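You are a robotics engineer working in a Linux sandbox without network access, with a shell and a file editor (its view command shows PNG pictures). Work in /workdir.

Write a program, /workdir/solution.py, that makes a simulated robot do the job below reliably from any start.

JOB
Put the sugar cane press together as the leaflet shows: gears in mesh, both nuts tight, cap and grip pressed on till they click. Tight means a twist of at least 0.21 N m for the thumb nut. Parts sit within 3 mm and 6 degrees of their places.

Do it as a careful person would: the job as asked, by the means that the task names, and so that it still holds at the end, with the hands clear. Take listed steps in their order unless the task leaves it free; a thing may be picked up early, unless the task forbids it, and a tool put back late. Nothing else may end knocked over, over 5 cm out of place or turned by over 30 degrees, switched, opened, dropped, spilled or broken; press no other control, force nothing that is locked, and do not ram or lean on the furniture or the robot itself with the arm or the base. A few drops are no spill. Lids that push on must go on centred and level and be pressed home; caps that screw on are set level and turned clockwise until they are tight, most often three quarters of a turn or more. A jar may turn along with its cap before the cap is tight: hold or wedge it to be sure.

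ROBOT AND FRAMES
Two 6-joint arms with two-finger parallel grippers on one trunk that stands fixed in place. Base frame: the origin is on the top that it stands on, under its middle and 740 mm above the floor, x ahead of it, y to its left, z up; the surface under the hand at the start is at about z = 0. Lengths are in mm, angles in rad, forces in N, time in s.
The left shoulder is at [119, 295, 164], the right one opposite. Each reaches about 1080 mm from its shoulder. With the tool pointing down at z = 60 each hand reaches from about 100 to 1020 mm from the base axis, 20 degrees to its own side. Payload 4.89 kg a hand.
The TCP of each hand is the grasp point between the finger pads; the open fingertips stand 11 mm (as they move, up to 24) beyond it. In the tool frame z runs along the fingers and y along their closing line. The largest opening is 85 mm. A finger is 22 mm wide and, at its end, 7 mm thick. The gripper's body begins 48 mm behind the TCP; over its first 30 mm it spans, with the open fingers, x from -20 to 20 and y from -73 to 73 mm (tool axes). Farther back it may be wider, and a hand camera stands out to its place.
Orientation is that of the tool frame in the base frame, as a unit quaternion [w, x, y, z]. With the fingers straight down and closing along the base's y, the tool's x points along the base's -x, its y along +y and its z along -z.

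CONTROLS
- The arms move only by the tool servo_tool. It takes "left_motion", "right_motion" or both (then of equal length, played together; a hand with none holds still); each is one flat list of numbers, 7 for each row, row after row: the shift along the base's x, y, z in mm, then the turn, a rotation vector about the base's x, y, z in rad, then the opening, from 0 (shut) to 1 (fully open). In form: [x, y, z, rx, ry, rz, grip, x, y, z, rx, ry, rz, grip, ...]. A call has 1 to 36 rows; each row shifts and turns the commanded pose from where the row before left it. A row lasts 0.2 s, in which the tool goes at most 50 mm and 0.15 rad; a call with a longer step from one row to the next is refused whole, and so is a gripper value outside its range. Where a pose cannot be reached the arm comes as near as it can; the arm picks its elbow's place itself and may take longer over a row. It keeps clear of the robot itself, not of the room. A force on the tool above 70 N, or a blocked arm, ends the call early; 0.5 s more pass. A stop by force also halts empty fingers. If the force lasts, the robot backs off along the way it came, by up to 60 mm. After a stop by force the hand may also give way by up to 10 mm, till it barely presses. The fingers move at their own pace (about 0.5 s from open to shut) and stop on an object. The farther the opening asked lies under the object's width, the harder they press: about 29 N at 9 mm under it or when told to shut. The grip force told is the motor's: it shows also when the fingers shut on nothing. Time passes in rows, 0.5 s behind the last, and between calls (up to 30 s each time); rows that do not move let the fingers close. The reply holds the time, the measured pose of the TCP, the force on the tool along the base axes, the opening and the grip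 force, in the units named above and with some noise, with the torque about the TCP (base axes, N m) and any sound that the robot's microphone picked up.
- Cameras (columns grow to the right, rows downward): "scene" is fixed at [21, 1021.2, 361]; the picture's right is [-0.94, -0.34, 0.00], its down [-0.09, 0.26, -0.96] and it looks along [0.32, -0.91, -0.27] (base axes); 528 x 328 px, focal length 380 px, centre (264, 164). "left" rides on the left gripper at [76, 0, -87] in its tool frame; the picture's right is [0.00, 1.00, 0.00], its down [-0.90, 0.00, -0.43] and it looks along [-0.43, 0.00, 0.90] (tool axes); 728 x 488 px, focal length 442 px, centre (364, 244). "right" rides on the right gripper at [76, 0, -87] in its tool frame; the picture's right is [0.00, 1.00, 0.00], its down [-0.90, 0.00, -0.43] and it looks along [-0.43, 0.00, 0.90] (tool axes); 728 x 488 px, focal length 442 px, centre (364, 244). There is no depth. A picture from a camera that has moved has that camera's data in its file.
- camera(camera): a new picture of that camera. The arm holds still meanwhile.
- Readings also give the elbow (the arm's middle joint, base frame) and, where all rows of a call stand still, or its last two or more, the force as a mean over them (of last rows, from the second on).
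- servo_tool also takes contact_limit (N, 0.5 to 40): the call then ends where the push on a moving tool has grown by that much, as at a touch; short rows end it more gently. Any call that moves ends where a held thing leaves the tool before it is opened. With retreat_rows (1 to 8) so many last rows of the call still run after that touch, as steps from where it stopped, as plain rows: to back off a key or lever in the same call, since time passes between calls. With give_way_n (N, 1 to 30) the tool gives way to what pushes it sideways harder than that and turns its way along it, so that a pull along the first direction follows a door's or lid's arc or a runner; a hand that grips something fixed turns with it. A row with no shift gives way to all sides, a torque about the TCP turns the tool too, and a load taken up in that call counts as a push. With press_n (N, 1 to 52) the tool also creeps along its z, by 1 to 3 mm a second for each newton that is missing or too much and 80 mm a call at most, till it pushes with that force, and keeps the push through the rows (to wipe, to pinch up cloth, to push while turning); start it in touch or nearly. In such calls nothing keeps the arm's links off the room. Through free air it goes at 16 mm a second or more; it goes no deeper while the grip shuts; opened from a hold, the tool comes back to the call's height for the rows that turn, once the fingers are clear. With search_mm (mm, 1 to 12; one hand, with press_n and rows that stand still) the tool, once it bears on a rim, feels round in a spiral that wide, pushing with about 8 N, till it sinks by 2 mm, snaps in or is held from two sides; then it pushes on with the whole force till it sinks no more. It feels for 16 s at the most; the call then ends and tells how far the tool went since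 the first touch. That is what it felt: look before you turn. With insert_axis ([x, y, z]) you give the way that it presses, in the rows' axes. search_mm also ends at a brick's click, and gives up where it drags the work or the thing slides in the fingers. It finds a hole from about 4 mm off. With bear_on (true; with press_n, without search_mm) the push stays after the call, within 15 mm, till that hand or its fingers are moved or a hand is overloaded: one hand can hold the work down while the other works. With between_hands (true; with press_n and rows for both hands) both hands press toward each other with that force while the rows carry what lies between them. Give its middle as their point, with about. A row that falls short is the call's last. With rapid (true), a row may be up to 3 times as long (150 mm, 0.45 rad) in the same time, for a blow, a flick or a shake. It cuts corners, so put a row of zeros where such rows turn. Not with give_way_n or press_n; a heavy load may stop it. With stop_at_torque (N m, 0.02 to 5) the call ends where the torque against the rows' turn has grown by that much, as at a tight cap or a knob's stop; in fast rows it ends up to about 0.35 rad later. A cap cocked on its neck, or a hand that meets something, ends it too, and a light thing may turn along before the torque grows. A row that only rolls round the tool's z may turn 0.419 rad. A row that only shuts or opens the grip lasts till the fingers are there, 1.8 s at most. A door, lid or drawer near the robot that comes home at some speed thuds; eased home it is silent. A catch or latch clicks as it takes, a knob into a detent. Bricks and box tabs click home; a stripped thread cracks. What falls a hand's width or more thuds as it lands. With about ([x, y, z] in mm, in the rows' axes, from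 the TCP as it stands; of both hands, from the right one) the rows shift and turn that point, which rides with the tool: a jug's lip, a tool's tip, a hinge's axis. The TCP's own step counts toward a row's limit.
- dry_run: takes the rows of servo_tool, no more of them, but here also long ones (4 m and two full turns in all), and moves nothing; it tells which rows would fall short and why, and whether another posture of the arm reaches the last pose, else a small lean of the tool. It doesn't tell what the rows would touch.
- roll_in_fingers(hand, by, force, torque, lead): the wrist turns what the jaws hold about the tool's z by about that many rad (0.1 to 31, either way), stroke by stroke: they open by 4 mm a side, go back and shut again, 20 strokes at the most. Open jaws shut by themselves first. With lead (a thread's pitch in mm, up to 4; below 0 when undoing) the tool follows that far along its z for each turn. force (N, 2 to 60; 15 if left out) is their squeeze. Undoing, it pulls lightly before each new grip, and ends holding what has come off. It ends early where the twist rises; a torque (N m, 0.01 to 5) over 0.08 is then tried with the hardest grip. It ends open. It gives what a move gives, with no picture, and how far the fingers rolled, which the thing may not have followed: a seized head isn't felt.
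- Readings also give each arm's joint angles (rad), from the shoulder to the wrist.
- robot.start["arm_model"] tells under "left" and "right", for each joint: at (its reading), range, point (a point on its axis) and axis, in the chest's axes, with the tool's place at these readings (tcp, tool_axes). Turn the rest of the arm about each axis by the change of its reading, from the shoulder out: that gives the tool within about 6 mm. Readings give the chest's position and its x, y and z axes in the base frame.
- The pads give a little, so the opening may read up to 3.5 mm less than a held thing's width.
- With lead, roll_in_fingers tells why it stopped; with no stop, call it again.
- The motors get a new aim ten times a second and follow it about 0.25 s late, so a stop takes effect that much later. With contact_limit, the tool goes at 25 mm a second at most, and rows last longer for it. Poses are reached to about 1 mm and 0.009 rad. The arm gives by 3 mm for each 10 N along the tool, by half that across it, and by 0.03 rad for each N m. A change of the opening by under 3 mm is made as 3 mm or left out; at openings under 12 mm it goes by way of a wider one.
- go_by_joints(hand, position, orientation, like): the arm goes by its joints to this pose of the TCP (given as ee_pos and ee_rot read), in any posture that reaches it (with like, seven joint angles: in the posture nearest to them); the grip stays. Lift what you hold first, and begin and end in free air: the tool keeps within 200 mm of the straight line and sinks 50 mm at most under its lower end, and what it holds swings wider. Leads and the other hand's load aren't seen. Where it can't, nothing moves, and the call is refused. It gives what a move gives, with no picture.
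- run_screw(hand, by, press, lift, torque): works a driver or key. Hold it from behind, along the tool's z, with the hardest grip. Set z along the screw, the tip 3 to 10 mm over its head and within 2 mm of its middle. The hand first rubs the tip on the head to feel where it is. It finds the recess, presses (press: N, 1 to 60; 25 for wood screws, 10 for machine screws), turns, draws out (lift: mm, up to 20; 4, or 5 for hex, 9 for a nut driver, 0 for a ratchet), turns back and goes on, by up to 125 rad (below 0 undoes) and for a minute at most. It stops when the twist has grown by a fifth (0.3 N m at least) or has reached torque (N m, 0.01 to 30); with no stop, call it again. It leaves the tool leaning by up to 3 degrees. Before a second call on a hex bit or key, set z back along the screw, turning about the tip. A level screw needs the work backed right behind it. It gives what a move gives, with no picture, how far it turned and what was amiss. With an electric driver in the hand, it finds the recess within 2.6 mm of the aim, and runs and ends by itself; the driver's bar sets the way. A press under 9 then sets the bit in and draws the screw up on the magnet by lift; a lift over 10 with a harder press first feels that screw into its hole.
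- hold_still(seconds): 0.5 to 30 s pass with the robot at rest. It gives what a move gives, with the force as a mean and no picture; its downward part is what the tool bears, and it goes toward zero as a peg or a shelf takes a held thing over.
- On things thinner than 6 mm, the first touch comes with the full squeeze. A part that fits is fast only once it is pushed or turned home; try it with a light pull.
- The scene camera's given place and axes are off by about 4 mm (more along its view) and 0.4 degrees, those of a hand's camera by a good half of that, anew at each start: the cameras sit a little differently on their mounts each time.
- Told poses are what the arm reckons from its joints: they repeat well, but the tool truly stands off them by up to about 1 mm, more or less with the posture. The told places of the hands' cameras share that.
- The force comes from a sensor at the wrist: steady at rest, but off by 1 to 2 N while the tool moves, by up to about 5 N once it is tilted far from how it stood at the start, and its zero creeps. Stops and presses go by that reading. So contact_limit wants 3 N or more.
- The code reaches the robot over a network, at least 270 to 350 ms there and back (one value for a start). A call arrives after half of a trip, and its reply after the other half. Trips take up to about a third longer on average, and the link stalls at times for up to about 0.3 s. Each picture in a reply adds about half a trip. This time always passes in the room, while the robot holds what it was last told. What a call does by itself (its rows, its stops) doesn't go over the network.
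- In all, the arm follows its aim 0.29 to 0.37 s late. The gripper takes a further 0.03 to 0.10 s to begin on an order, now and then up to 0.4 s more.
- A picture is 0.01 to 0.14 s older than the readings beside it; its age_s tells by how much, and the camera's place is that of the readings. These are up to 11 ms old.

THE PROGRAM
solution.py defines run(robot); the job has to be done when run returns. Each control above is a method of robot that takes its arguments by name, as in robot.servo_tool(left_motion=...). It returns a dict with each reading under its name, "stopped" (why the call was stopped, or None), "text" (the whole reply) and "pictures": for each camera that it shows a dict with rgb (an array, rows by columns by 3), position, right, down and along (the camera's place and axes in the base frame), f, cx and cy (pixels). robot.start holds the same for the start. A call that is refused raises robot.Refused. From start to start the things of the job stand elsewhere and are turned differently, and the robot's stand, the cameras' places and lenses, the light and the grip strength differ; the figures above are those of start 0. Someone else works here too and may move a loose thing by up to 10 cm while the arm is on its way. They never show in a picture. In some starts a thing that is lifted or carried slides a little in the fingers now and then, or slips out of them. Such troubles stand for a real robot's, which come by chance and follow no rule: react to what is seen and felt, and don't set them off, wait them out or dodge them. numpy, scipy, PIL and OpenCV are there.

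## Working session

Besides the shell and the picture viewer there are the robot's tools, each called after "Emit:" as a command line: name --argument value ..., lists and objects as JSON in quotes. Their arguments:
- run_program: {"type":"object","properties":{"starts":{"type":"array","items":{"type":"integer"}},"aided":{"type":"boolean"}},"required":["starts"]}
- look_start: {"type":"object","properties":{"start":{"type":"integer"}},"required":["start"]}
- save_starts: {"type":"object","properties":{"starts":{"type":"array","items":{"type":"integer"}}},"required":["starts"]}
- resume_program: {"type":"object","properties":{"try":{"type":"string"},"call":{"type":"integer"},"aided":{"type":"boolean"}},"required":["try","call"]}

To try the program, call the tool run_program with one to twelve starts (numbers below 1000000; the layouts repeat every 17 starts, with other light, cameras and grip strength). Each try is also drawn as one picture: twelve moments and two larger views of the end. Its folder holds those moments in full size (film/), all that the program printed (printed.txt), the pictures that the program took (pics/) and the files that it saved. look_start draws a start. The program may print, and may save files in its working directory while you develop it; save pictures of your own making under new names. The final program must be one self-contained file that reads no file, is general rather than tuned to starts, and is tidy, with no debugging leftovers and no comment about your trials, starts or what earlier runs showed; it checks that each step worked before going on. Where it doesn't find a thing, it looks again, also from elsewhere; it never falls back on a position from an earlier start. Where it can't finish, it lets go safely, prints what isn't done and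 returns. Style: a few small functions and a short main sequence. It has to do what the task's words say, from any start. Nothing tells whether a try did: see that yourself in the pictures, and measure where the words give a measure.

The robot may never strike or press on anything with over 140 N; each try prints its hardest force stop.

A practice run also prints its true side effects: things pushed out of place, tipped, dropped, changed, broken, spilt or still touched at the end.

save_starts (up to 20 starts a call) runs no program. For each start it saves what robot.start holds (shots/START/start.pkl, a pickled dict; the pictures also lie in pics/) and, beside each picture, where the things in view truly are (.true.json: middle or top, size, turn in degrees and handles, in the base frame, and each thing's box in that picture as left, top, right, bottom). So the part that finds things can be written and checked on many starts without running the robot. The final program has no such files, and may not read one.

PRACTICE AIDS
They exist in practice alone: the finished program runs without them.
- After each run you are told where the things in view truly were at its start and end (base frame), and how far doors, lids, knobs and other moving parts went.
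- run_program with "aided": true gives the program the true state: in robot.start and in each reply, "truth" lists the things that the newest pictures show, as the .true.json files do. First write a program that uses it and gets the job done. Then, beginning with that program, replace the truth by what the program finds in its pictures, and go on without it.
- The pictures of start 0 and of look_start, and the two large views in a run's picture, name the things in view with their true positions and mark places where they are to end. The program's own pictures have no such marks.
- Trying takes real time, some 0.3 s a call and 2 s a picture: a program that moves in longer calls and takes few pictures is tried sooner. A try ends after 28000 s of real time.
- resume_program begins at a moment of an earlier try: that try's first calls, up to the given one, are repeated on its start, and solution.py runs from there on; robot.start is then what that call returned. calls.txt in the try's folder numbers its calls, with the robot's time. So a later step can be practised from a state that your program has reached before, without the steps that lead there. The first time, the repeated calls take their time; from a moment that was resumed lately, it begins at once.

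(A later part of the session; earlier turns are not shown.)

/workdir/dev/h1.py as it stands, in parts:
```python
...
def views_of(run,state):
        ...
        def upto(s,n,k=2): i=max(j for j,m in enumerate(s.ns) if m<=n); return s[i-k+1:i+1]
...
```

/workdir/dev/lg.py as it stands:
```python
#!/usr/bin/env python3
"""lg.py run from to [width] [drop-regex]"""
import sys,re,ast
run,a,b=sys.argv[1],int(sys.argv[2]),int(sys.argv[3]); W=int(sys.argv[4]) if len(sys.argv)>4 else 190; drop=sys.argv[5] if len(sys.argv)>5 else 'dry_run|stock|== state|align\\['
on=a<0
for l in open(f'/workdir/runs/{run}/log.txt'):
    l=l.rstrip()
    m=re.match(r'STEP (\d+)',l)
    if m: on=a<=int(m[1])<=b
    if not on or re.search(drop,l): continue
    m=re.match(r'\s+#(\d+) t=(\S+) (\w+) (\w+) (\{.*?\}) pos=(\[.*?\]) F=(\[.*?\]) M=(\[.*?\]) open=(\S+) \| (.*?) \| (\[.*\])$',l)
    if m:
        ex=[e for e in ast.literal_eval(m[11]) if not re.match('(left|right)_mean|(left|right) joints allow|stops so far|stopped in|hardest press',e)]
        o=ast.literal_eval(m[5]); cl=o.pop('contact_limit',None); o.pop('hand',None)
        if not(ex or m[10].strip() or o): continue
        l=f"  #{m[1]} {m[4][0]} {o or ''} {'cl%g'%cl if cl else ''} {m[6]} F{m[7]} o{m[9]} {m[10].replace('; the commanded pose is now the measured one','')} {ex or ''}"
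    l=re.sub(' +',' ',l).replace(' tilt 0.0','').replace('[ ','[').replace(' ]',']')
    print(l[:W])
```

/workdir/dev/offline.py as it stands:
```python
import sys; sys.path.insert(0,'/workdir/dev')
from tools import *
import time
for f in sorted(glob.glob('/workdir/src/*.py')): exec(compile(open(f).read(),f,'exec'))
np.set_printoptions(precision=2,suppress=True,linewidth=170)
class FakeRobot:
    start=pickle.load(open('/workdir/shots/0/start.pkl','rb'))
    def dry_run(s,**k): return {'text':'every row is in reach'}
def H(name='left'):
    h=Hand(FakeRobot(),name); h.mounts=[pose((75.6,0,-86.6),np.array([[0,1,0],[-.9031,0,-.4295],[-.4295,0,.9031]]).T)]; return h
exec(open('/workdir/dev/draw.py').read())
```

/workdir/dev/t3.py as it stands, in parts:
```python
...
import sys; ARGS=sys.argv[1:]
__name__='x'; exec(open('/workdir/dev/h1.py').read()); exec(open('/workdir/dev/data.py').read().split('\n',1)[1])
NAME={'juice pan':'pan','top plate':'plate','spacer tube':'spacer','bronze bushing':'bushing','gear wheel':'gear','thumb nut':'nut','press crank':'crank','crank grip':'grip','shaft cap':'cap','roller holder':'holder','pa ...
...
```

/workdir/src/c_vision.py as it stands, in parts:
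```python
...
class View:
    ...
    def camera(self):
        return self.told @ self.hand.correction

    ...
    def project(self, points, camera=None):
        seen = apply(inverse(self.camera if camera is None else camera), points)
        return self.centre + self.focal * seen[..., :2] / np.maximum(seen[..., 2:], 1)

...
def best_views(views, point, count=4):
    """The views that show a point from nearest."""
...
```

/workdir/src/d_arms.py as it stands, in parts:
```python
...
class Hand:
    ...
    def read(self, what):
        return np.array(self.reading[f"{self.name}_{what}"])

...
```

Emit:
run_program --starts '[8,9,10,11,12,13,14,15]' --aided true

```text
start 8: the program ran to its end; ended at 2482 s after 1343 calls; force stops 0; side effects: none; picture: runs/024_start8/film.png
truly, at the start (base frame, mm): side roller middle [299.0, 398.0, 58.0], turned -20.0 degrees; drive roller middle [580.0, 201.0, 23.0], turned -159.0 degrees; side roller middle [527.0, 103.0, 58.0], turned 149.0 degrees; spacer tube middle [395.0, 381.0, 52.0], turned -83.0 degrees; spacer tube middle [402.0, 321.0, 52.0], turned -83.0 degrees; top plate middle [577.0, -332.0, 5.0], turned -87.0 degrees; bronze bushing middle [457.0, 32.0, 7.0], turned -164.0 degrees; gear wheel middle [288.0, 204.0, 7.0], turned 107.0 degrees; bronze bushing middle [342.0, -240.0, 7.0], turned -52.0 degrees; bronze bushing middle [312.0, 53.0, 7.0], turned 84.0 degrees; gear wheel middle [282.0, 290.0, 7.0], turned 94.0 degrees; press crank middle [413.0, -342.0, 20.0], turned -97.0 degrees; thumb nut middle [219.0, 89.0, 7.0], turned -92.0 degrees; thumb nut middle [354.0, -180.0, 7.0], turned -49.0 degrees; crank grip middle [188.0, -363.0, 13.0], turned -83.0 degrees;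 shaft cap middle [276.0, -294.0, 8.0], turned -146.0 degrees
truly, at the end (base frame, mm): juice pan middle [364.0, 50.0, 38.0], turned -90.0 degrees; side roller middle [380.0, 2.0, 90.0], turned -112.0 degrees; drive roller middle [380.0, 50.0, 99.0], turned 124.0 degrees; side roller middle [380.0, 98.0, 90.0], turned 121.0 degrees; spacer tube middle [380.0, -68.0, 74.0], turned -143.0 degrees; spacer tube middle [380.0, 168.0, 74.0], turned 172.0 degrees; top plate middle [381.0, 51.0, 124.0], turned -90.0 degrees; bronze bushing middle [380.0, 50.0, 126.0], turned -150.0 degrees; bronze bushing middle [380.0, 98.0, 126.0], turned 8.0 degrees; gear wheel middle [93.0, 194.0, 7.0], turned 6.0 degrees; bronze bushing middle [330.0, 34.0, 12.0], turned -12.0 degrees; press crank middle [413.0, -342.0, 20.0], turned -97.0 degrees; thumb nut middle [354.0, -180.0, 7.0], turned -49.0 degrees; crank grip middle [188.0, -363.0, 13.0], turned -83.0 degrees; shaft cap middle [276.0, -294.0, 8.0], turned -146.0 degrees; roller holder middle [532.0, 399.0, 10.0], turned -67.0 degrees

start 9: the program ran to its end; ended at 2062 s after 951 calls; force stops 0; side effects: none; picture: runs/024_start9/film.png
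truly, at the start (base frame, mm): juice pan middle [352.0, -270.0, 8.0], turned -87.0 degrees; side roller middle [272.0, 528.0, 58.0], turned -97.0 degrees; drive roller middle [439.0, 157.0, 67.0], turned -94.0 degrees; side roller middle [485.0, 315.0, 58.0], turned 109.0 degrees; spacer tube middle [311.0, 297.0, 52.0], turned -88.0 degrees; washer middle [306.0, 407.0, 18.0], turned -88.0 degrees; spacer tube middle [313.0, 237.0, 52.0], turned -88.0 degrees; washer middle [308.0, 357.0, 18.0], turned -88.0 degrees; top plate middle [448.0, -232.0, 5.0], turned 88.0 degrees; bronze bushing middle [191.0, 143.0, 7.0], turned -119.0 degrees; gear wheel middle [219.0, 423.0, 7.0], turned -10.0 degrees; gear wheel middle [176.0, 293.0, 7.0], turned 167.0 degrees; gear wheel middle [405.0, 57.0, 7.0], turned -173.0 degrees; press crank middle [227.0, -462.0, 20.0], turned -83.0 degrees; thumb nut middle [357.0, -35.0, 7.0], turned -32.0 degrees; crank grip middle [174.0, -256.0, 13.0], turned -61.0 degrees
truly, at the end (base frame, mm): juice pan middle [264.0, 1.0, 38.0], turned -90.0 degrees; side roller middle [280.0, -48.0, 90.0], turned 164.0 degrees; drive roller middle [280.0, 0.0, 99.0], turned -148.0 degrees; side roller middle [280.0, 48.0, 90.0], turned 46.0 degrees; washer middle [280.0, 118.0, 130.0], turned -102.0 degrees; spacer tube middle [281.0, 118.0, 74.0], turned -74.0 degrees; top plate middle [280.0, 0.0, 124.0], turned 90.0 degrees; gear wheel middle [280.0, -48.0, 140.0], turned -75.0 degrees; gear wheel middle [280.0, 1.0, 140.0], turned 91.0 degrees; gear wheel middle [281.0, 48.0, 140.0], turned 105.0 degrees; press crank middle [280.0, -51.0, 168.0], turned -90.0 degrees; thumb nut middle [280.0, 118.0, 138.0], turned 61.0 degrees; crank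 grip middle [280.0, -105.0, 188.0], turned 95.0 degrees; shaft cap middle [280.0, 1.0, 166.0], turned -46.0 degrees; roller holder middle [400.0, 320.0, 10.0], turned -90.0 degrees

start 10: the program ran to its end; ended at 3235 s after 1580 calls; force stops 0; side effects: none; picture: runs/024_start10/film.png
truly, at the start (base frame, mm): side roller middle [323.0, 320.0, 58.0], turned -160.0 degrees; drive roller middle [493.0, 44.0, 67.0], turned -84.0 degrees; side roller middle [559.0, 265.0, 58.0], turned -37.0 degrees; spacer tube middle [323.0, 470.0, 52.0], turned -83.0 degrees; washer middle [310.0, 579.0, 18.0], turned -83.0 degrees; spacer tube middle [330.0, 410.0, 52.0], turned -83.0 degrees; washer middle [316.0, 529.0, 18.0], turned -83.0 degrees; top plate middle [475.0, -146.0, 5.0], turned -68.0 degrees; bronze bushing middle [226.0, 399.0, 7.0], turned -178.0 degrees; gear wheel middle [465.0, 663.0, 7.0], turned -50.0 degrees; bronze bushing middle [346.0, -104.0, 7.0], turned -98.0 degrees; gear wheel middle [240.0, 320.0, 7.0], turned 177.0 degrees; bronze bushing middle [247.0, 221.0, 7.0], turned 62.0 degrees; gear wheel middle [451.0, 305.0, 7.0], turned -7.0 degrees; press crank middle [520.0, 159.0, 20.0], turned 0.0 degrees; thumb nut middle [485.0, 237.0, 7.0], turned -145.0 degrees
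truly, at the end (base frame, mm): juice pan middle [363.0, 150.0, 38.0], turned -90.0 degrees; side roller middle [380.0, 198.0, 90.0], turned 166.0 degrees; drive roller middle [380.0, 150.0, 99.0], turned -91.0 degrees; side roller middle [380.0, 102.0, 90.0], turned -75.0 degrees; spacer tube middle [380.0, 268.0, 74.0], turned -98.0 degrees; top plate middle [380.0, 150.0, 124.0], turned 90.0 degrees; gear wheel middle [380.0, 198.0, 140.0], turned -135.0 degrees; gear wheel middle [381.0, 150.0, 140.0], turned 149.0 degrees; gear wheel middle [379.0, 102.0, 140.0], turned 45.0 degrees; press crank middle [380.0, 98.0, 168.0], turned -91.0 degrees; thumb nut middle [380.0, 268.0, 138.0], turned -172.0 degrees; crank grip middle [540.0, -383.0, 13.0], turned -5.0 degrees; shaft cap middle [380.0, 150.0, 166.0], turned -27.0 degrees; roller holder middle [500.0, 470.0, 10.0], turned -90.0 degrees; parts board middle [320.0, 495.0, 13.0], turned -84.0 degrees

start 11: the program ran to its end; ended at 2221 s after 1528 calls; force stops 0; side effects: none; picture: runs/024_start11/film.png
truly, at the start (base frame, mm): juice pan middle [404.0, -254.0, 8.0], turned -94.0 degrees; side roller middle [563.0, 456.0, 58.0], turned 177.0 degrees; drive roller middle [590.0, 361.0, 67.0], turned 112.0 degrees; side roller middle [229.0, 131.0, 58.0], turned 85.0 degrees; spacer tube middle [326.0, 333.0, 52.0], turned -92.0 degrees; washer middle [329.0, 443.0, 18.0], turned -92.0 degrees; spacer tube middle [324.0, 273.0, 52.0], turned -92.0 degrees; washer middle [328.0, 393.0, 18.0], turned -92.0 degrees; top plate middle [504.0, -248.0, 5.0], turned -88.0 degrees; bronze bushing middle [503.0, 106.0, 7.0], turned -169.0 degrees; gear wheel middle [218.0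, 440.0, 7.0], turned -57.0 degrees; bronze bushing middle [410.0, -106.0, 7.0], turned 114.0 degrees; gear wheel middle [417.0, 200.0, 7.0], turned -80.0 degrees; bronze bushing middle [179.0, -210.0, 7.0], turned 86.0 degrees; press crank middle [86.0, -171.0, 20.0], turned -83.0 degrees; thumb nut middle [446.0, 5.0, 7.0], turned 172.0 degrees
truly, at the end (base frame, mm): juice pan middle [313.0, 50.0, 38.0], turned -90.0 degrees; side roller middle [330.0, 2.0, 90.0], turned 46.0 degrees; drive roller middle [330.0, 50.0, 99.0], turned 31.0 degrees; side roller middle [330.0, 98.0, 90.0], turned 104.0 degrees; washer middle [330.0, 168.0, 130.0], turned -92.0 degrees; spacer tube middle [330.0, 168.0, 74.0], turned -78.0 degrees; top plate middle [330.0, 50.0, 124.0], turned -90.0 degrees; gear wheel middle [330.0, 50.0, 140.0], turned -151.0 degrees; gear wheel middle [330.0, 99.0, 140.0], turned -15.0 degrees; gear wheel middle [330.0, 2.0, 140.0], turned -75.0 degrees; press crank middle [331.0, -2.0, 168.0], turned -89.0 degrees; thumb nut middle [330.0, 168.0, 138.0], turned -114.0 degrees; crank grip middle [331.0, -55.0, 188.0], turned -150.0 degrees; shaft cap middle [330.0, 50.0, 166.0], turned -55.0 degrees; roller holder middle [450.0, 370.0, 10.0], turned -90.0 degrees; parts board middle [327.0, 358.0, 13.0], turned -92.0 degrees

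start 12: the program ran to its end; ended at 1456 s after 860 calls; force stops 0; side effects: none; picture: runs/024_start12/film.png
truly, at the start (base frame, mm): juice pan middle [414.0, -208.0, 8.0], turned -68.0 degrees; side roller middle [628.0, 291.0, 23.0], turned 107.0 degrees; drive roller middle [180.0, 357.0, 67.0], turned 108.0 degrees; side roller middle [583.0, 436.0, 58.0], turned -121.0 degrees; spacer tube middle [393.0, 371.0, 52.0], turned -91.0 degrees; washer middle [394.0, 481.0, 18.0], turned -91.0 degrees; spacer tube middle [392.0, 311.0, 52.0], turned -91.0 degrees; washer middle [393.0, 431.0, 18.0], turned -91.0 degrees; top plate middle [613.0, -336.0, 5.0], turned 63.0 degrees; bronze bushing middle [275.0, 195.0, 7.0], turned -175.0 degrees; gear wheel middle [304.0, 380.0, 7.0], turned -32.0 degrees; bronze bushing middle [230.0, 6.0, 7.0], turned 50.0 degrees; gear wheel middle [305.0, 599.0, 7.0], turned 118.0 degrees; gear wheel middle [144.0, 34.0, 7.0], turned 155.0 degrees; thumb nut middle [507.0, 158.0, 7.0], turned 25.0 degrees; thumb nut middle [500.0, 50.0, 7.0], turned 57.0 degrees
truly, at the end (base frame, mm): juice pan middle [364.0, 50.0, 38.0], turned -90.0 degrees; side roller middle [628.0, 291.0, 23.0], turned 107.0 degrees; drive roller middle [380.0, 50.0, 99.0], turned 66.0 degrees; side roller middle [380.0, 98.0, 90.0], turned -166.0 degrees; spacer tube middle [393.0, 371.0, 52.0], turned -91.0 degrees; washer middle [394.0, 481.0, 18.0], turned -91.0 degrees; spacer tube middle [392.0, 311.0, 52.0], turned -91.0 degrees; washer middle [393.0, 431.0, 18.0], turned -91.0 degrees; top plate middle [613.0, -336.0, 5.0], turned 63.0 degrees; bronze bushing middle [275.0, 195.0, 7.0], turned -175.0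 degrees; gear wheel middle [304.0, 380.0, 7.0], turned -32.0 degrees; bronze bushing middle [230.0, 6.0, 7.0], turned 50.0 degrees; gear wheel middle [305.0, 599.0, 7.0], turned 118.0 degrees; bronze bushing middle [407.0, -426.0, 7.0], turned 157.0 degrees; thumb nut middle [507.0, 158.0, 7.0], turned 25.0 degrees; thumb nut middle [500.0, 50.0, 7.0], turned 57.0 degrees

start 13: the program ran to its end; ended at 3456 s after 1761 calls; force stops 0; side effects: cp grip on the floor; picture: runs/024_start13/film.png
truly, at the start (base frame, mm): juice pan middle [413.0, -387.0, 8.0], turned -75.0 degrees; side roller middle [600.0, 241.0, 58.0], turned 20.0 degrees; drive roller middle [468.0, 79.0, 67.0], turned -21.0 degrees; side roller middle [701.0, 254.0, 58.0], turned -138.0 degrees; spacer tube middle [407.0, 272.0, 52.0], turned -78.0 degrees; washer middle [385.0, 380.0, 18.0], turned -78.0 degrees; spacer tube middle [420.0, 213.0, 52.0], turned -78.0 degrees; washer middle [395.0, 331.0, 18.0], turned -78.0 degrees; top plate middle [539.0, -398.0, 5.0], turned -92.0 degrees; bronze bushing middle [497.0, -111.0, 7.0], turned 47.0 degrees; gear wheel middle [303.0, 223.0, 7.0], turned -15.0 degrees; bronze bushing middle [473.0, -14.0, 7.0], turned -93.0 degrees; gear wheel middle [170.0, 291.0, 7.0], turned -46.0 degrees; bronze bushing middle [491.0, -219.0, 7.0], turned 127.0 degrees; gear wheel middle [146.0, 86.0, 7.0], turned 166.0 degrees; press crank middle [164.0, -332.0, 20.0], turned 83.0 degrees
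truly, at the end (base frame, mm): juice pan middle [364.0, -49.0, 38.0], turned -90.0 degrees; side roller middle [380.0, -3.0, 90.0], turned -16.0 degrees; drive roller middle [380.0, -50.0, 99.0], turned -30.0 degrees; side roller middle [380.0, -98.0, 90.0], turned 104.0 degrees; spacer tube middle [381.0, 68.0, 74.0], turned -79.0 degrees; top plate middle [380.0, -50.0, 124.0], turned 90.0 degrees; gear wheel middle [380.0, -3.0, 140.0], turned -15.0 degrees; gear wheel middle [380.0, -50.0, 140.0], turned -90.0 degrees; gear wheel middle [380.0, -97.0, 140.0], turned -135.0 degrees; press crank middle [381.0, -102.0, 168.0], turned -89.0 degrees; thumb nut middle [380.0, 68.0, 138.0], turned 69.0 degrees; shaft cap middle [380.0, -50.0, 166.0], turned 133.0 degrees; roller holder middle [500.0, 270.0, 10.0], turned -90.0 degrees; parts board middle [402.0, 296.0, 13.0], turned -78.0 degrees

start 14: the program ran to its end; ended at 2567 s after 1343 calls; force stops 0; side effects: none; picture: runs/024_start14/film.png
truly, at the start (base frame, mm): juice pan middle [276.0, -371.0, 8.0], turned 45.0 degrees; side roller middle [621.0, 366.0, 23.0], turned 109.0 degrees; drive roller middle [483.0, 93.0, 67.0], turned 150.0 degrees; side roller middle [350.0, 479.0, 58.0], turned 122.0 degrees; spacer tube middle [357.0, 233.0, 52.0], turned -90.0 degrees; washer middle [358.0, 343.0, 18.0], turned -90.0 degrees; spacer tube middle [357.0, 173.0, 52.0], turned -90.0 degrees; washer middle [358.0, 293.0, 18.0], turned -90.0 degrees; top plate middle [305.0, -566.0, 5.0], turned -165.0 degrees; bronze bushing middle [274.0, -204.0, 7.0], turned -14.0 degrees; gear wheel middle [240.0, 160.0, 7.0], turned 48.0 degrees; bronze bushing middle [149.0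, -1.0, 7.0], turned 116.0 degrees; gear wheel middle [158.0, 227.0, 7.0], turned 90.0 degrees; bronze bushing middle [435.0, -277.0, 7.0], turned 63.0 degrees; gear wheel middle [201.0, -137.0, 7.0], turned -130.0 degrees; press crank middle [524.0, -179.0, 20.0], turned -13.0 degrees
truly, at the end (base frame, mm): juice pan middle [364.0, -50.0, 38.0], turned -90.0 degrees; side roller middle [380.0, -98.0, 90.0], turned -136.0 degrees; drive roller middle [380.0, -50.0, 99.0], turned 150.0 degrees; side roller middle [380.0, -2.0, 90.0], turned 44.0 degrees; spacer tube middle [380.0, 68.0, 74.0], turned -77.0 degrees; washer middle [380.0, 68.0, 130.0], turned -121.0 degrees; top plate middle [380.0, -50.0, 124.0], turned -90.0 degrees; gear wheel middle [380.0, -3.0, 140.0], turned 45.0 degrees; gear wheel middle [380.0, -50.0, 140.0], turned 31.0 degrees; gear wheel middle [380.0, -98.0, 140.0], turned -135.0 degrees; press crank middle [382.0, -101.0, 168.0], turned -88.0 degrees; thumb nut middle [380.0, 68.0, 138.0], turned -116.0 degrees; crank grip middle [384.0, -155.0, 188.0], turned 17.0 degrees; shaft cap middle [380.0, -50.0, 166.0], turned 16.0 degrees; roller holder middle [534.0, 267.0, 10.0], turned -72.0 degrees

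start 15: the program ran to its end; ended at 2581 s after 1412 calls; force stops 0; side effects: none; picture: runs/024_start15/film.png
truly, at the start (base frame, mm): juice pan middle [362.0, -377.0, 8.0], turned 88.0 degrees; side roller middle [574.0, 253.0, 58.0], turned -179.0 degrees; drive roller middle [575.0, 376.0, 67.0], turned -177.0 degrees; spacer tube middle [400.0, 241.0, 52.0], turned -99.0 degrees; spacer tube middle [390.0, 181.0, 52.0], turned -99.0 degrees; top plate middle [578.0, -452.0, 5.0], turned 77.0 degrees; bronze bushing middle [444.0, -236.0, 7.0], turned 178.0 degrees; gear wheel middle [450.0, 462.0, 7.0], turned -74.0 degrees; bronze bushing middle [174.0, -342.0, 7.0], turned 170.0 degrees; bronze bushing middle [261.0, -109.0, 7.0], turned -35.0 degrees; gear wheel middle [512.0, 5.0, 7.0], turned 178.0 degrees; press crank middle [285.0, -525.0, 20.0], turned 163.0 degrees; thumb nut middle [486.0, -87.0, 7.0], turned -138.0 degrees; crank grip middle [210.0, -266.0, 13.0], turned 129.0 degrees; roller holder middle [500.0, 270.0, 10.0], turned -90.0 degrees; leaflet middle [714.0, -36.0, 133.0], turned -90.0 degrees
truly, at the end (base frame, mm): juice pan middle [364.0, -50.0, 38.0], turned -90.0 degrees; side roller middle [380.0, -2.0, 90.0], turned 106.0 degrees; drive roller middle [380.0, -50.0, 99.0], turned 149.0 degrees; side roller middle [380.0, -98.0, 90.0], turned 166.0 degrees; spacer tube middle [379.0, -168.0, 74.0], turned -145.0 degrees; spacer tube middle [380.0, 68.0, 74.0], turned -70.0 degrees; top plate middle [380.0, -50.0, 124.0], turned -90.0 degrees; gear wheel middle [380.0, -2.0, 140.0], turned -135.0 degrees; gear wheel middle [380.0, -50.0, 140.0], turned 30.0 degrees; gear wheel middle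 [381.0, -98.0, 140.0], turned 165.0 degrees; press crank middle [381.0, -101.0, 168.0], turned -89.0 degrees; thumb nut middle [380.0, 68.0, 138.0], turned -69.0 degrees; thumb nut middle [380.0, -168.0, 138.0], turned -84.0 degrees; crank grip middle [210.0, -266.0, 13.0], turned 129.0 degrees; shaft cap middle [380.0, -50.0, 166.0], turned 57.0 degrees; roller holder middle [500.0, 270.0, 10.0], turned -90.0 degrees
```

```bash
cd /workdir; for s in 8 9 10 11 12 13 14 15; do echo "--- $s: $(grep -c '^STEP' runs/024_start$s/log.txt) steps"; awk '/^STEP/{s=$2" "$3} /Trying again|Looking again|Traceback|Error|ALL DONE|standing back/{print s": "substr($0,1,130)}' runs/024_start$s/log.txt; done
```

```text
--- 8: 10 steps
6 plate: Trying again: the plate has slipped out of the fingers.
9 bushing: Trying again: the bushing does not go onto its place.
9 bushing: Trying again: the fingers missed the bushing.
9 bushing: Trying again: the fingers missed the bushing.
9 bushing: Trying again: the fingers missed the bushing.
9 bushing: Trying again: the fingers missed the bushing.
9 bushing: Trying again: the fingers missed the bushing.
9 bushing: Trying again: the fingers missed the bushing.
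9 bushing: Trying again: the fingers missed the bushing.
9 bushing: Trying again: the fingers missed the bushing.
9 bushing: Trying again: the fingers missed the bushing.
9 bushing: Traceback (most recent call last):
--- 9: 20 steps
19 grip: ALL DONE
--- 10: 20 steps
3 side: Trying again: the side roller has slipped out of the fingers.
19 grip: Trying again: the grip has slipped out of the fingers.
19 grip: Trying again: the grip does not lie as it seemed to.
19 grip: Trying again: the grip does not lie as it seemed to.
19 grip: Trying again: the grip does not lie as it seemed to.
19 grip: Trying again: the grip does not lie as it seemed to.
19 grip: Trying again: the grip does not lie as it seemed to.
19 grip: Trying again: the grip does not lie as it seemed to.
19 grip: Trying again: the grip does not lie as it seemed to.
19 grip: Trying again: the grip does not lie as it seemed to.
19 grip: Trying again: the grip does not lie as it seemed to.
19 grip: Traceback (most recent call last):
--- 11: 20 steps
19 grip: ALL DONE
--- 12: 4 steps
3 side: Trying again: there is no room to take the side roller.
3 side: Trying again: there is no room to take the side roller.
3 side: Trying again: there is no room to take the side roller.
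3 side: Trying again: there is no room to take the side roller.
3 side: Trying again: there is no room to take the side roller.
3 side: Trying again: there is no room to take the side roller.
3 side: Trying again: there is no room to take the side roller.
3 side: Trying again: there is no room to take the side roller.
3 side: Trying again: there is no room to take the side roller.
3 side: Trying again: there is no room to take the side roller.
3 side: Traceback (most recent call last):
--- 13: 20 steps
0 pan: Trying again: the pan has slipped out of the fingers.
6 plate: Trying again: the plate has slipped out of the fingers.
7 bushing: Trying again: the bushing does not lie as it seemed to.
16 gear: Trying again: the gear does not sit in its place.
19 grip: Trying again: the grip does not lie as it seemed to.
19 grip: Trying again: the grip does not lie as it seemed to.
19 grip: Trying again: the grip does not lie as it seemed to.
19 grip: Trying again: the grip does not lie as it seemed to.
19 grip: Trying again: the grip does not lie as it seemed to.
19 grip: Trying again: no grip was found.
19 grip: Trying again: no grip was found.
19 grip: Trying again: the grip does not lie as it seemed to.
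19 grip: Trying again: the grip does not lie as it seemed to.
19 grip: Trying again: the grip does not lie as it seemed to.
19 grip: Traceback (most recent call last):
--- 14: 20 steps
5 spacer: Trying again: the spacer has slipped out of the fingers.
12 nut: Trying again: the nut has slipped out of the fingers.
13 nut: Trying again: the nut does not lie as it seemed to.
13 nut: Trying again: there is no room to take the nut.
19 grip: ALL DONE
--- 15: 20 steps
6 plate: Trying again: the plate does not lie as it seemed to.
19 grip: Trying again: the grip does not lie as it seemed to.
19 grip: Trying again: the grip does not lie as it seemed to.
19 grip: Trying again: the grip does not lie as it seemed to.
19 grip: Trying again: the grip does not lie as it seemed to.
19 grip: Traceback (most recent call last):
19 grip: ValueError: min() iterable argument is empty
```

```bash
cd /workdir; python3 dev/lg.py 024_start15 19 19 200 '== state|plan: none' | head -30; echo; python3 dev/lg.py 024_start13 19 19 200 '== state|plan: none' | head -50;  echo; python3 dev/lg.py 024_start10 19 19 200 '== state|plan: none' | head -30
```

```text
STEP 19 grip 105.0
 #1109 plan right grip mid [209.96 -266.2 12.47] yaw 128.6 tilt 90.0 from [298. 1.45 27.29 -0.49 -0.51 -1.15] room [3.47 25. 45.59] to [485.18 -290. 41.35] [0.63 -0.32 -0.01] room [25. 25. inf] 338cpu
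 #1118 examine grip mid [205.5 -258.85 12.47] yaw -51.4 tilt 90.0 moved [-4.46 7.34 0.] 180deg clear 0.56 true [210.0, -266.0, 13.0] yaw 129.0 tilt 90
Trying again: the grip does not lie as it seemed to.
 #1184 take_stock grip 22 views 43s
 new grip mid [209.93 -264.49 12.47] yaw 128.5 tilt 90.0 true [210.0, -266.0, 13.0] yaw 129.0 tilt 90
 gone grip mid [205.5 -258.85 12.47] yaw -51.4 tilt 90.0
 truth {('crank grip', (210.0, -266.0, 13.0), 129.0, 90)}
 #1185 plan right grip mid [209.93 -264.49 12.47] yaw 128.5 tilt 90.0 from [300.07 1.45 27.29 -0.5 -0.5 -1.14] room [3.47 25. 44.21] to [485.18 -290. 41.35] [0.63 -0.32 -0.01] room [25. 25. inf] 387cp
 #1194 examine grip mid [205.55 -258.87 12.47] yaw -51.4 tilt 90.0 moved [-4.38 5.62 0.] 180deg clear 0.57 true [210.0, -266.0, 13.0] yaw 129.0 tilt 90
Trying again: the grip does not lie as it seemed to.
 #1260 take_stock grip 26 views 55s
 new grip mid [209.81 -264.59 12.47] yaw 128.0 tilt 90.0 true [210.0, -266.0, 13.0] yaw 129.0 tilt 90
 gone grip mid [205.55 -258.87 12.47] yaw -51.4 tilt 90.0
 truth {('crank grip', (210.0, -266.0, 13.0), 129.0, 90)}
 #1261 plan right grip mid [209.81 -264.59 12.47] yaw 128.0 tilt 90.0 from [301. 1.44 27.29 -0.5 -0.5 -1.13] room [3.47 25. 44.22] to [485.18 -290. 41.35] [0.63 -0.32 -0.01] room [25. 25. inf] 446cpu
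 #1269 examine grip mid [205.77 -259.92 12.47] yaw -51.2 tilt 90.0 moved [-4.04 4.67 -0.] 179deg clear 0.55 true [210.0, -266.0, 13.0] yaw 129.0 tilt 90
Trying again: the grip does not lie as it seemed to.
 #1335 take_stock grip 26 views 41s
 new grip mid [209.83 -264.73 12.47] yaw 128.5 tilt 90.0 true [210.0, -266.0, 13.0] yaw 129.0 tilt 90
 gone grip mid [205.77 -259.92 12.47] yaw -51.2 tilt 90.0
 truth {('crank grip', (210.0, -266.0, 13.0), 129.0, 90)}
 #1336 plan right grip mid [209.83 -264.73 12.47] yaw 128.5 tilt 90.0 from [299.79 1.45 27.29 -0.5 -0.5 -1.14] room [3.47 25. 44.35] to [485.18 -290. 41.35] [0.63 -0.32 -0.01] room [25. 25. inf] 493cp
 #1344 examine grip mid [205.88 -259.7 12.47] yaw -51.4 tilt 90.0 moved [-3.95 5.03 -0.] 180deg clear 0.55 true [210.0, -266.0, 13.0] yaw 129.0 tilt 90
Trying again: the grip does not lie as it seemed to.
Traceback (most recent call last):
 File "solution.py", line 1632, in run
 do(bench,step)
 ~~^^^^^^^^^^^^
 File "solution.py", line 1464, in do

STEP 19 grip 105.0
 #1115 plan right grip mid [707.9 -705.95 12.47] yaw 0.0 tilt 90.0 from [720.14 -0.41 28.52 0. 0. -0.6] room [5.85 25. inf] to [521.5 -413.74 28.52] [0. 0. -1.33] room [15.85 25. inf] 647cpu
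 #1123 examine grip mid [711.68 -706.74 12.47] yaw 179.9 tilt 90.0 moved [3.79 -0.79 0.] 180deg clear 0.16
Trying again: the grip does not lie as it seemed to.
 #1189 take_stock grip 22 views 41s
 new grip mid [425.35 198.35 21.81] yaw 11.7 tilt 90.0
 gone grip mid [711.68 -706.74 12.47] yaw 179.9 tilt 90.0
 truth set()
 #1190 plan right grip mid [425.35 198.35 21.81] yaw 11.7 tilt 90.0 from [820.37 0.91 38.18 -0.38 0.32 -2.66] room [5.46 25. inf] to [230. 56.36 52.03] [-0.84 -0.21 -0.23] room [25. 25. inf] 696cpu
 #1198 examine grip mid [424.23 202.11 12.5] yaw -168.5 tilt 73.7 moved [-1.12 3.76 -9.31] 164deg clear 0.36
Trying again: the grip does not lie as it seemed to.
 #1264 take_stock grip 26 views 35s
 new grip mid [103.69 615.71 14.18] yaw -50.7 tilt 93.5
 gone grip mid [424.23 202.11 12.5] yaw -168.5 tilt 73.7
 truth set()
 #1267 plan left grip mid [103.69 615.71 14.18] yaw -50.7 tilt 93.5 from [356.76 1.79 27.3 -0.64 -0.31 -0.05] room [3.47 25. inf] to [562.36 477.7 54.47] [0.61 0.43 -0.15] room [25. 25. inf] 735cpu
 #1275 examine grip mid [83.39 605.25 12.51] yaw 170.8 tilt 90.1 moved [-20.29 -10.46 -1.67] 176deg clear 0.15
Trying again: the grip does not lie as it seemed to.
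 #1339 take_stock grip 26 views 25s
 new grip mid [723.94 -705.44 12.47] yaw 179.9 tilt 90.0
 gone grip mid [83.39 605.25 12.51] yaw 170.8 tilt 90.1
 truth set()
 #1340 plan right grip mid [723.94 -705.44 12.47] yaw 179.9 tilt 90.0 from [607.13 -0.49 28.83 0.44 0.23 -0.64] room [3.69 25. inf] to [529.17 -433.18 38.03] [-0.82 0.29 0.07] room [25. 25. inf] 766cp
 #1348 examine grip mid [725.99 -714.43 17.84] yaw -0.0 tilt 101.6 moved [2.05 -8.99 5.37] 12deg clear 0.21
Trying again: the grip does not lie as it seemed to.
 #1414 take_stock grip 26 views 52s
 new grip mid [425.26 199.12 20.14] yaw 11.5 tilt 90.0
 gone grip mid [725.99 -714.43 17.84] yaw -0.0 tilt 101.6
 truth set()
 #1417 plan left grip mid [425.26 199.12 20.14] yaw 11.5 tilt 90.0 from [561.98 -0.47 40.78 -0.53 -0.13 2.65] room [6.12 15.94 inf] to [222.8 120.32 38.03] [-0.77 0.4 0.43] room [25. 25. 33.38] 826cpu
 #1425 examine grip mid [427.75 201.15 3.42] yaw 10.6 tilt 98.5 moved [2.49 2.03 -16.72] 172deg clear 0.38
Trying again: the grip does not lie as it seemed to.
 #1490 take_stock grip 26 views 39s
 gone grip mid [427.75 201.15 3.42] yaw 10.6 tilt 98.5
 truth set()
Trying again: no grip was found.
 #1544 take_stock grip 26 views 46s
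 truth set()
Trying again: no grip was found.
 #1598 take_stock grip 26 views 42s
 new grip mid [103.52 615.34 14.66] yaw -50.6 tilt 94.6
 truth set()
 #1601 plan left grip mid [103.52 615.34 14.66] yaw -50.6 tilt 94.6 from [356.26 1.79 27.3 -0.64 -0.31 -0.05] room [3.47 25. inf] to [562.41 477.73 54.23] [0.62 0.44 -0.15] room [25. 25. inf] 961cpu
 #1609 examine grip mid [100.59 616.23 25.67] yaw -40.3 tilt 122.8 moved [-2.94 0.89 11.02] 48deg clear 0.13
Trying again: the grip does not lie as it seemed to.
 #1673 take_stock grip 26 views 40s
 new grip mid [707.02 -706.27 12.64] yaw 18.1 tilt 90.4
 gone grip mid [100.59 616.23 25.67] yaw -40.3 tilt 122.8
 truth set()
 #1674 plan right grip mid [707.02 -706.27 12.64] yaw 18.1 tilt 90.4 from [611.3 -0.58 28.83 0.31 0.39 -1.07] room [3.69 25. inf] to [529.13 -433.16 51.93] [-0.82 0.29 0.07] room [25. 25. inf] 1008cpu

STEP 19 grip 105.0
 #889 plan right grip mid [641.25 -198.42 12.47] yaw 132.9 tilt 90.0 from [586.1 0.57 28.83 0.09 -0.49 1.1] room [3.69 25. inf] to [516.36 -320. 38.03] [-0.86 0.13 -0.03] room [25. 25. inf] 323cpu
 #897 examine grip mid [641.55 -199.45 12.47] yaw 132.6 tilt 90.0 moved [0.3 -1.04 0.] 0deg clear 0.46
 #903 r [584.2, -266.1, 202.2] F[0.3, 0.8, 0.6] o0.0 stopped in row 14 (right hand): the held thing left the tool ['heard=thud']
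Trying again: the grip has slipped out of the fingers.
 #969 take_stock grip 20 views 37s
 new grip mid [540.97 -376.72 12.47] yaw -95.1 tilt 90.0
 truth set()
 #970 plan right grip mid [540.97 -376.72 12.47] yaw -95.1 tilt 90.0 from [478.39 -0.21 28.83 -0.06 0.5 -2.03] room [3.69 25. inf] to [381.36 -305. 52.03] [-0.85 0.18 -0.02] room [25. 25. inf] 368cpu
 #978 examine grip mid [539.94 -382.83 12.47] yaw 85.0 tilt 90.0 moved [-1.02 -6.11 0.] 180deg clear 0.66
Trying again: the grip does not lie as it seemed to.
 #1044 take_stock grip 26 views 43s
 new grip mid [540.65 -376.51 12.47] yaw -95.1 tilt 90.0
 gone grip mid [539.94 -382.83 12.47] yaw 85.0 tilt 90.0
 truth set()
 #1045 plan right grip mid [540.65 -376.51 12.47] yaw -95.1 tilt 90.0 from [477.99 -0.21 28.83 -0.06 0.5 -2.03] room [3.69 25. inf] to [381.36 -305. 52.03] [-0.85 0.18 -0.02] room [25. 25. inf] 417cpu
 #1053 examine grip mid [539.89 -382.89 12.47] yaw 84.9 tilt 90.0 moved [-0.76 -6.38 0.] 180deg clear 0.65
Trying again: the grip does not lie as it seemed to.
 #1119 take_stock grip 26 views 46s
 new grip mid [540.83 -376.55 12.47] yaw -95.6 tilt 90.0
 gone grip mid [539.89 -382.89 12.47] yaw 84.9 tilt 90.0
 truth set()
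 #1120 plan right grip mid [540.83 -376.55 12.47] yaw -95.6 tilt 90.0 from [477.03 -0.21 28.83 -0.05 0.5 -2.02] room [3.69 25. inf] to [381.36 -305. 52.03] [-0.85 0.18 -0.02] room [25. 25. inf] 469cpu
 #1128 examine grip mid [539.98 -382.81 12.47] yaw 84.9 tilt 90.0 moved [-0.85 -6.26 0.] 180deg clear 0.64
Trying again: the grip does not lie as it seemed to.
 #1194 take_stock grip 26 views 38s
 new grip mid [540.81 -376.41 12.47] yaw -95.3 tilt 90.0
 gone grip mid [539.98 -382.81 12.47] yaw 84.9 tilt 90.0
 truth set()
 #1195 plan right grip mid [540.81 -376.41 12.47] yaw -95.3 tilt 90.0 from [477.61 -0.21 28.83 -0.06 0.5 -2.02] room [3.69 25. inf] to [381.36 -305. 52.03] [-0.85 0.18 -0.02] room [25. 25. inf] 513cpu
```

```bash
cd /workdir; grep -n 'grip mid' runs/024_start13/log.txt | head -8 | cut -c1-200; python3 dev/lg.py 024_start13 0 0 200 '== state|plan: none' | head -30; python3 dev/lg.py 024_start13 6 7 200 '== state|plan: none' | head -40; cat > dev/g1.py <<'E'
import sys; ARGS=sys.argv[1:]
__name__='x'; exec(open('/workdir/dev/h1.py').read())
def crop(v,p,half=50,size=300,label=''):
    d=np.linalg.norm(v.camera[:3,3]-p); r=int(half*v.focal/d); u=v.project(p).astype(int)
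    im=np.pad(np.uint8(v.image),((r,r),(r,r),(0,0)))[u[1]:u[1]+2*r,u[0]:u[0]+2*r]
    im=cv2.resize(im,(size,size),interpolation=cv2.INTER_CUBIC); cv2.putText(im,label,(3,12),0,.45,(255,255,0)); return im
def sheet(ims,cols=6,name='m'):
    ims=ims+[ims[0]*0]*(-len(ims)%cols)
    Image.fromarray(np.vstack([np.hstack(ims[i:i+cols]) for i in range(0,len(ims),cols)])).save(f'/workdir/pics/{name}.png')
if ARGS==['a']:
  ims=[]
  for run,n,p in(('024_start15',1118,(210,-266,13)),('024_start10',978,(540,-380,13)),('024_start10',897,(641,-199,13))):
    hs,V,st=views_of(run,'state19'); p=np.array(p)
    for v in V.upto(n,2): ims.append(crop(v,p,label=f'{run} {v.n}'))
    far=best_views(V.upto(n+70,20) if n!=897 else V[:24],p)
    for v in far: ims.append(crop(v,p,label=f'{run} {v.n}'))
    ims+=[ims[0]*0]*(-len(ims)%6)
  sheet(ims)
E
python3 dev/g1.py a
```

```text
51:   stock grip mid [ 625.82 -346.28   12.47] yaw -153.9 tilt 90.0 
97:   new grip mid [ 619.19 -349.42   12.47] yaw -153.7 tilt 90.0 
99:   gone grip mid [ 625.82 -346.28   12.47] yaw -153.9 tilt 90.0
301:   new grip mid [ 711.87 -705.97   12.47] yaw -179.9 tilt 90.0 
303:   gone grip mid [ 619.19 -349.42   12.47] yaw -153.7 tilt 90.0
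712:   new grip mid [ 707.9  -705.95   12.47] yaw 0.0 tilt 90.0 
713:   gone grip mid [ 715.62 -705.98   12.47] yaw 179.5 tilt 90.0
802:  plan: none ['grip mid [ 707.9  -705.95   12.47] yaw 0.0 tilt 90.0'] 643cpu
STEP 0 pan 0
 #93 plan right pan mid [413.24 -387.24 7.25] yaw -74.8 from [376.78 0.02 21.76 0. -0. 0.97] room [6.36 25. inf] to [379.85 -79.16 51.76] [-0. -0. 2.1] room [16.67 25. 57.78] 113cpu
 #101 examine pan mid [413.58 -386.36 7.25] yaw -74.8 moved [0.34 0.88 0.] 0deg clear 0.58 true [413.0, -387.0, 8.0] yaw -75.0 tilt 0
 #107 r [437.4, -409.3, 140.1] F[-0.1, -0.7, -1.2] o0.0 stopped in row 5 (right hand): the held thing left the tool 
Trying again: the pan has slipped out of the fingers.
 #173 take_stock pan 20 views 192s
 new grip mid [619.19 -349.42 12.47] yaw -153.7 tilt 90.0
 new pan mid [414.33 -386. 7.25] yaw -75.2 true [414.0, -386.0, 8.0] yaw -75.0 tilt 0
 gone grip mid [625.82 -346.28 12.47] yaw -153.9 tilt 90.0
 truth {('juice pan', (414.0, -386.0, 8.0), -75.0, 0)}
 #174 plan right pan mid [414.33 -386. 7.25] yaw -75.2 from [368.75 0.18 21.76 -0. 0. -2.02] room [6.36 25. inf] to [379.83 -21.16 51.76] [0. 0. -0.94] room [16.67 25. 57.84] 309cpu
 #182 examine pan mid [414.48 -386.05 7.25] yaw -75.2 moved [0.15 -0.05 0.] 0deg clear 0.64 true [414.0, -386.0, 8.0] yaw -75.0 tilt 0
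 #191 entered turn 0 above seat [0.41 0.22 10.14]
 #192 r cl7 [380.3, -20.4, 51.3] F[-0.1, -0.3, -0.5] o58.1 touch 
 #192 let go pan mid [363.99 -49.58 37.87] yaw -89.9 tilt 0.1
 #201 locate[install] pan mid [364.37 -49.51 37.51] yaw -89.8 moved [0.93 0.66 0.26] clear 0.70 true [364.0, -49.0, 38.0] yaw -90.0 tilt 0
STEP 6 plate 0
 #375 plan right plate mid [539.22 -398.21 5.] yaw 87.7 from [479.71 0.05 23.43 -0. -0. 1.37] room [5.67 25. inf] to [379.84 -50.16 142.43] [0. 0. -0.99] room [21.37 25. inf] 334cpu
 #383 examine plate mid [539.08 -397.7 5.] yaw 87.7 moved [-0.13 0.5 0.] 0deg clear 0.70 true [539.0, -398.0, 5.0] yaw -92.0 tilt 0
 #388 r [502.3, -224.1, 239.0] F[0.0, -0.8, -0.4] o0.0 stopped in row 19 (right hand): the held thing left the tool 
Trying again: the plate has slipped out of the fingers.
 #390 r [502.4, -223.8, 235.4] F[-0.1, -0.6, -0.1] o0.0 ['heard=thud, thud']
 #454 take_stock plate 20 views 97s
 new grip mid [711.87 -705.97 12.47] yaw -179.9 tilt 90.0
 new plate mid [499.3 -297.72 5.] yaw 166.3
 gone grip mid [619.19 -349.42 12.47] yaw -153.7 tilt 90.0
 truth set()
 #455 plan right plate mid [499.3 -297.72 5.] yaw 166.3 from [455.98 0.27 23.43 0. -0. 0.21] room [5.67 25. inf] to [379.84 -50.16 142.43] [0. 0. -0.99] room [21.37 25. inf] 434cpu
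 #463 examine plate mid [498.81 -297.46 5.] yaw 166.3 moved [-0.49 0.25 0.] 0deg clear 0.71
 #477 entered turn 0 above seat [-0.79 -0.43 19.7]
 #478 r cl7 [379.2, -50.6, 142.2] F[0.5, -0.5, -3.0] o50.0 touch 
 #478 let go plate mid [379.23 -50.51 124.3] yaw -90.0 tilt 0.4
 #487 locate[install] plate mid [379.57 -50.82 123.74] yaw -89.9 moved [-0.27 -0.65 -0.26] clear 0.68 true [379.0, -50.0, 124.0] yaw 90.0 tilt 180
STEP 7 bushing -48.0
 #488 plan right bushing mid [490.75 -219.32 7.] yaw 0.0 from [475.16 0.44 29.75 0. -0. -0.11] room [7.64 25. 57.43] to [379.82 -2.16 148.75] [0. 0. -0.65] room [7.64 25. inf] 439cpu
 #496 examine bushing mid [487.49 -222.76 7.] yaw 180.0 tilt 180.0 moved [-3.26 -3.44 0.] 180deg clear 0.01 true [417.0, -245.0, 7.0] yaw 124.0 tilt 0
Trying again: the bushing does not lie as it seemed to.
 #562 take_stock bushing 24 views 84s
 new bushing mid [416.66 -245.09 7.] yaw 0.0 true [417.0, -245.0, 7.0] yaw 124.0 tilt 0
 gone bushing mid [487.49 -222.76 7.] yaw 180.0 tilt 180.0
 truth {('bronze bushing', (417.0, -245.0, 7.0), 124.0, 0), ('bronze bushing', (497.0, -111.0, 7.0), 47.0, 0), ('bronze bushing', (473.0, -14.0, 7.0), -93.0, 0)}
 #563 plan right bushing mid [497.2 -111.13 7.] yaw 0.0 from [535.24 0.61 29.75 -0. 0. -1.99] room [7.64 25. 57.02] to [379.82 -2.16 148.75] [0. 0. -0.65] room [7.64 25. inf] 528cpu
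 #571 examine bushing mid [497. -111.05 7.] yaw 0.0 moved [-0.2 0.09 0.] 0deg clear 0.74 true [497.0, -111.0, 7.0] yaw 47.0 tilt 0
 #588 entered turn 0 above seat [-0.1 0.14 8.8]
 #589 r cl7 [379.8, -2.1, 152.8] F[-0.6, -0.4, 0.8] o28.7 touch 
 #589 let go bushing mid [379.73 -2.06 130.4] yaw -59.7 tilt 0.3
 #598 locate[install] bushing mid [380.08 -2.35 126.17] yaw -60.0 moved [0.26 -0.18 0.17] clear 0.75 true [380.0, -2.0, 126.0] yaw -12.0 tilt 0
```

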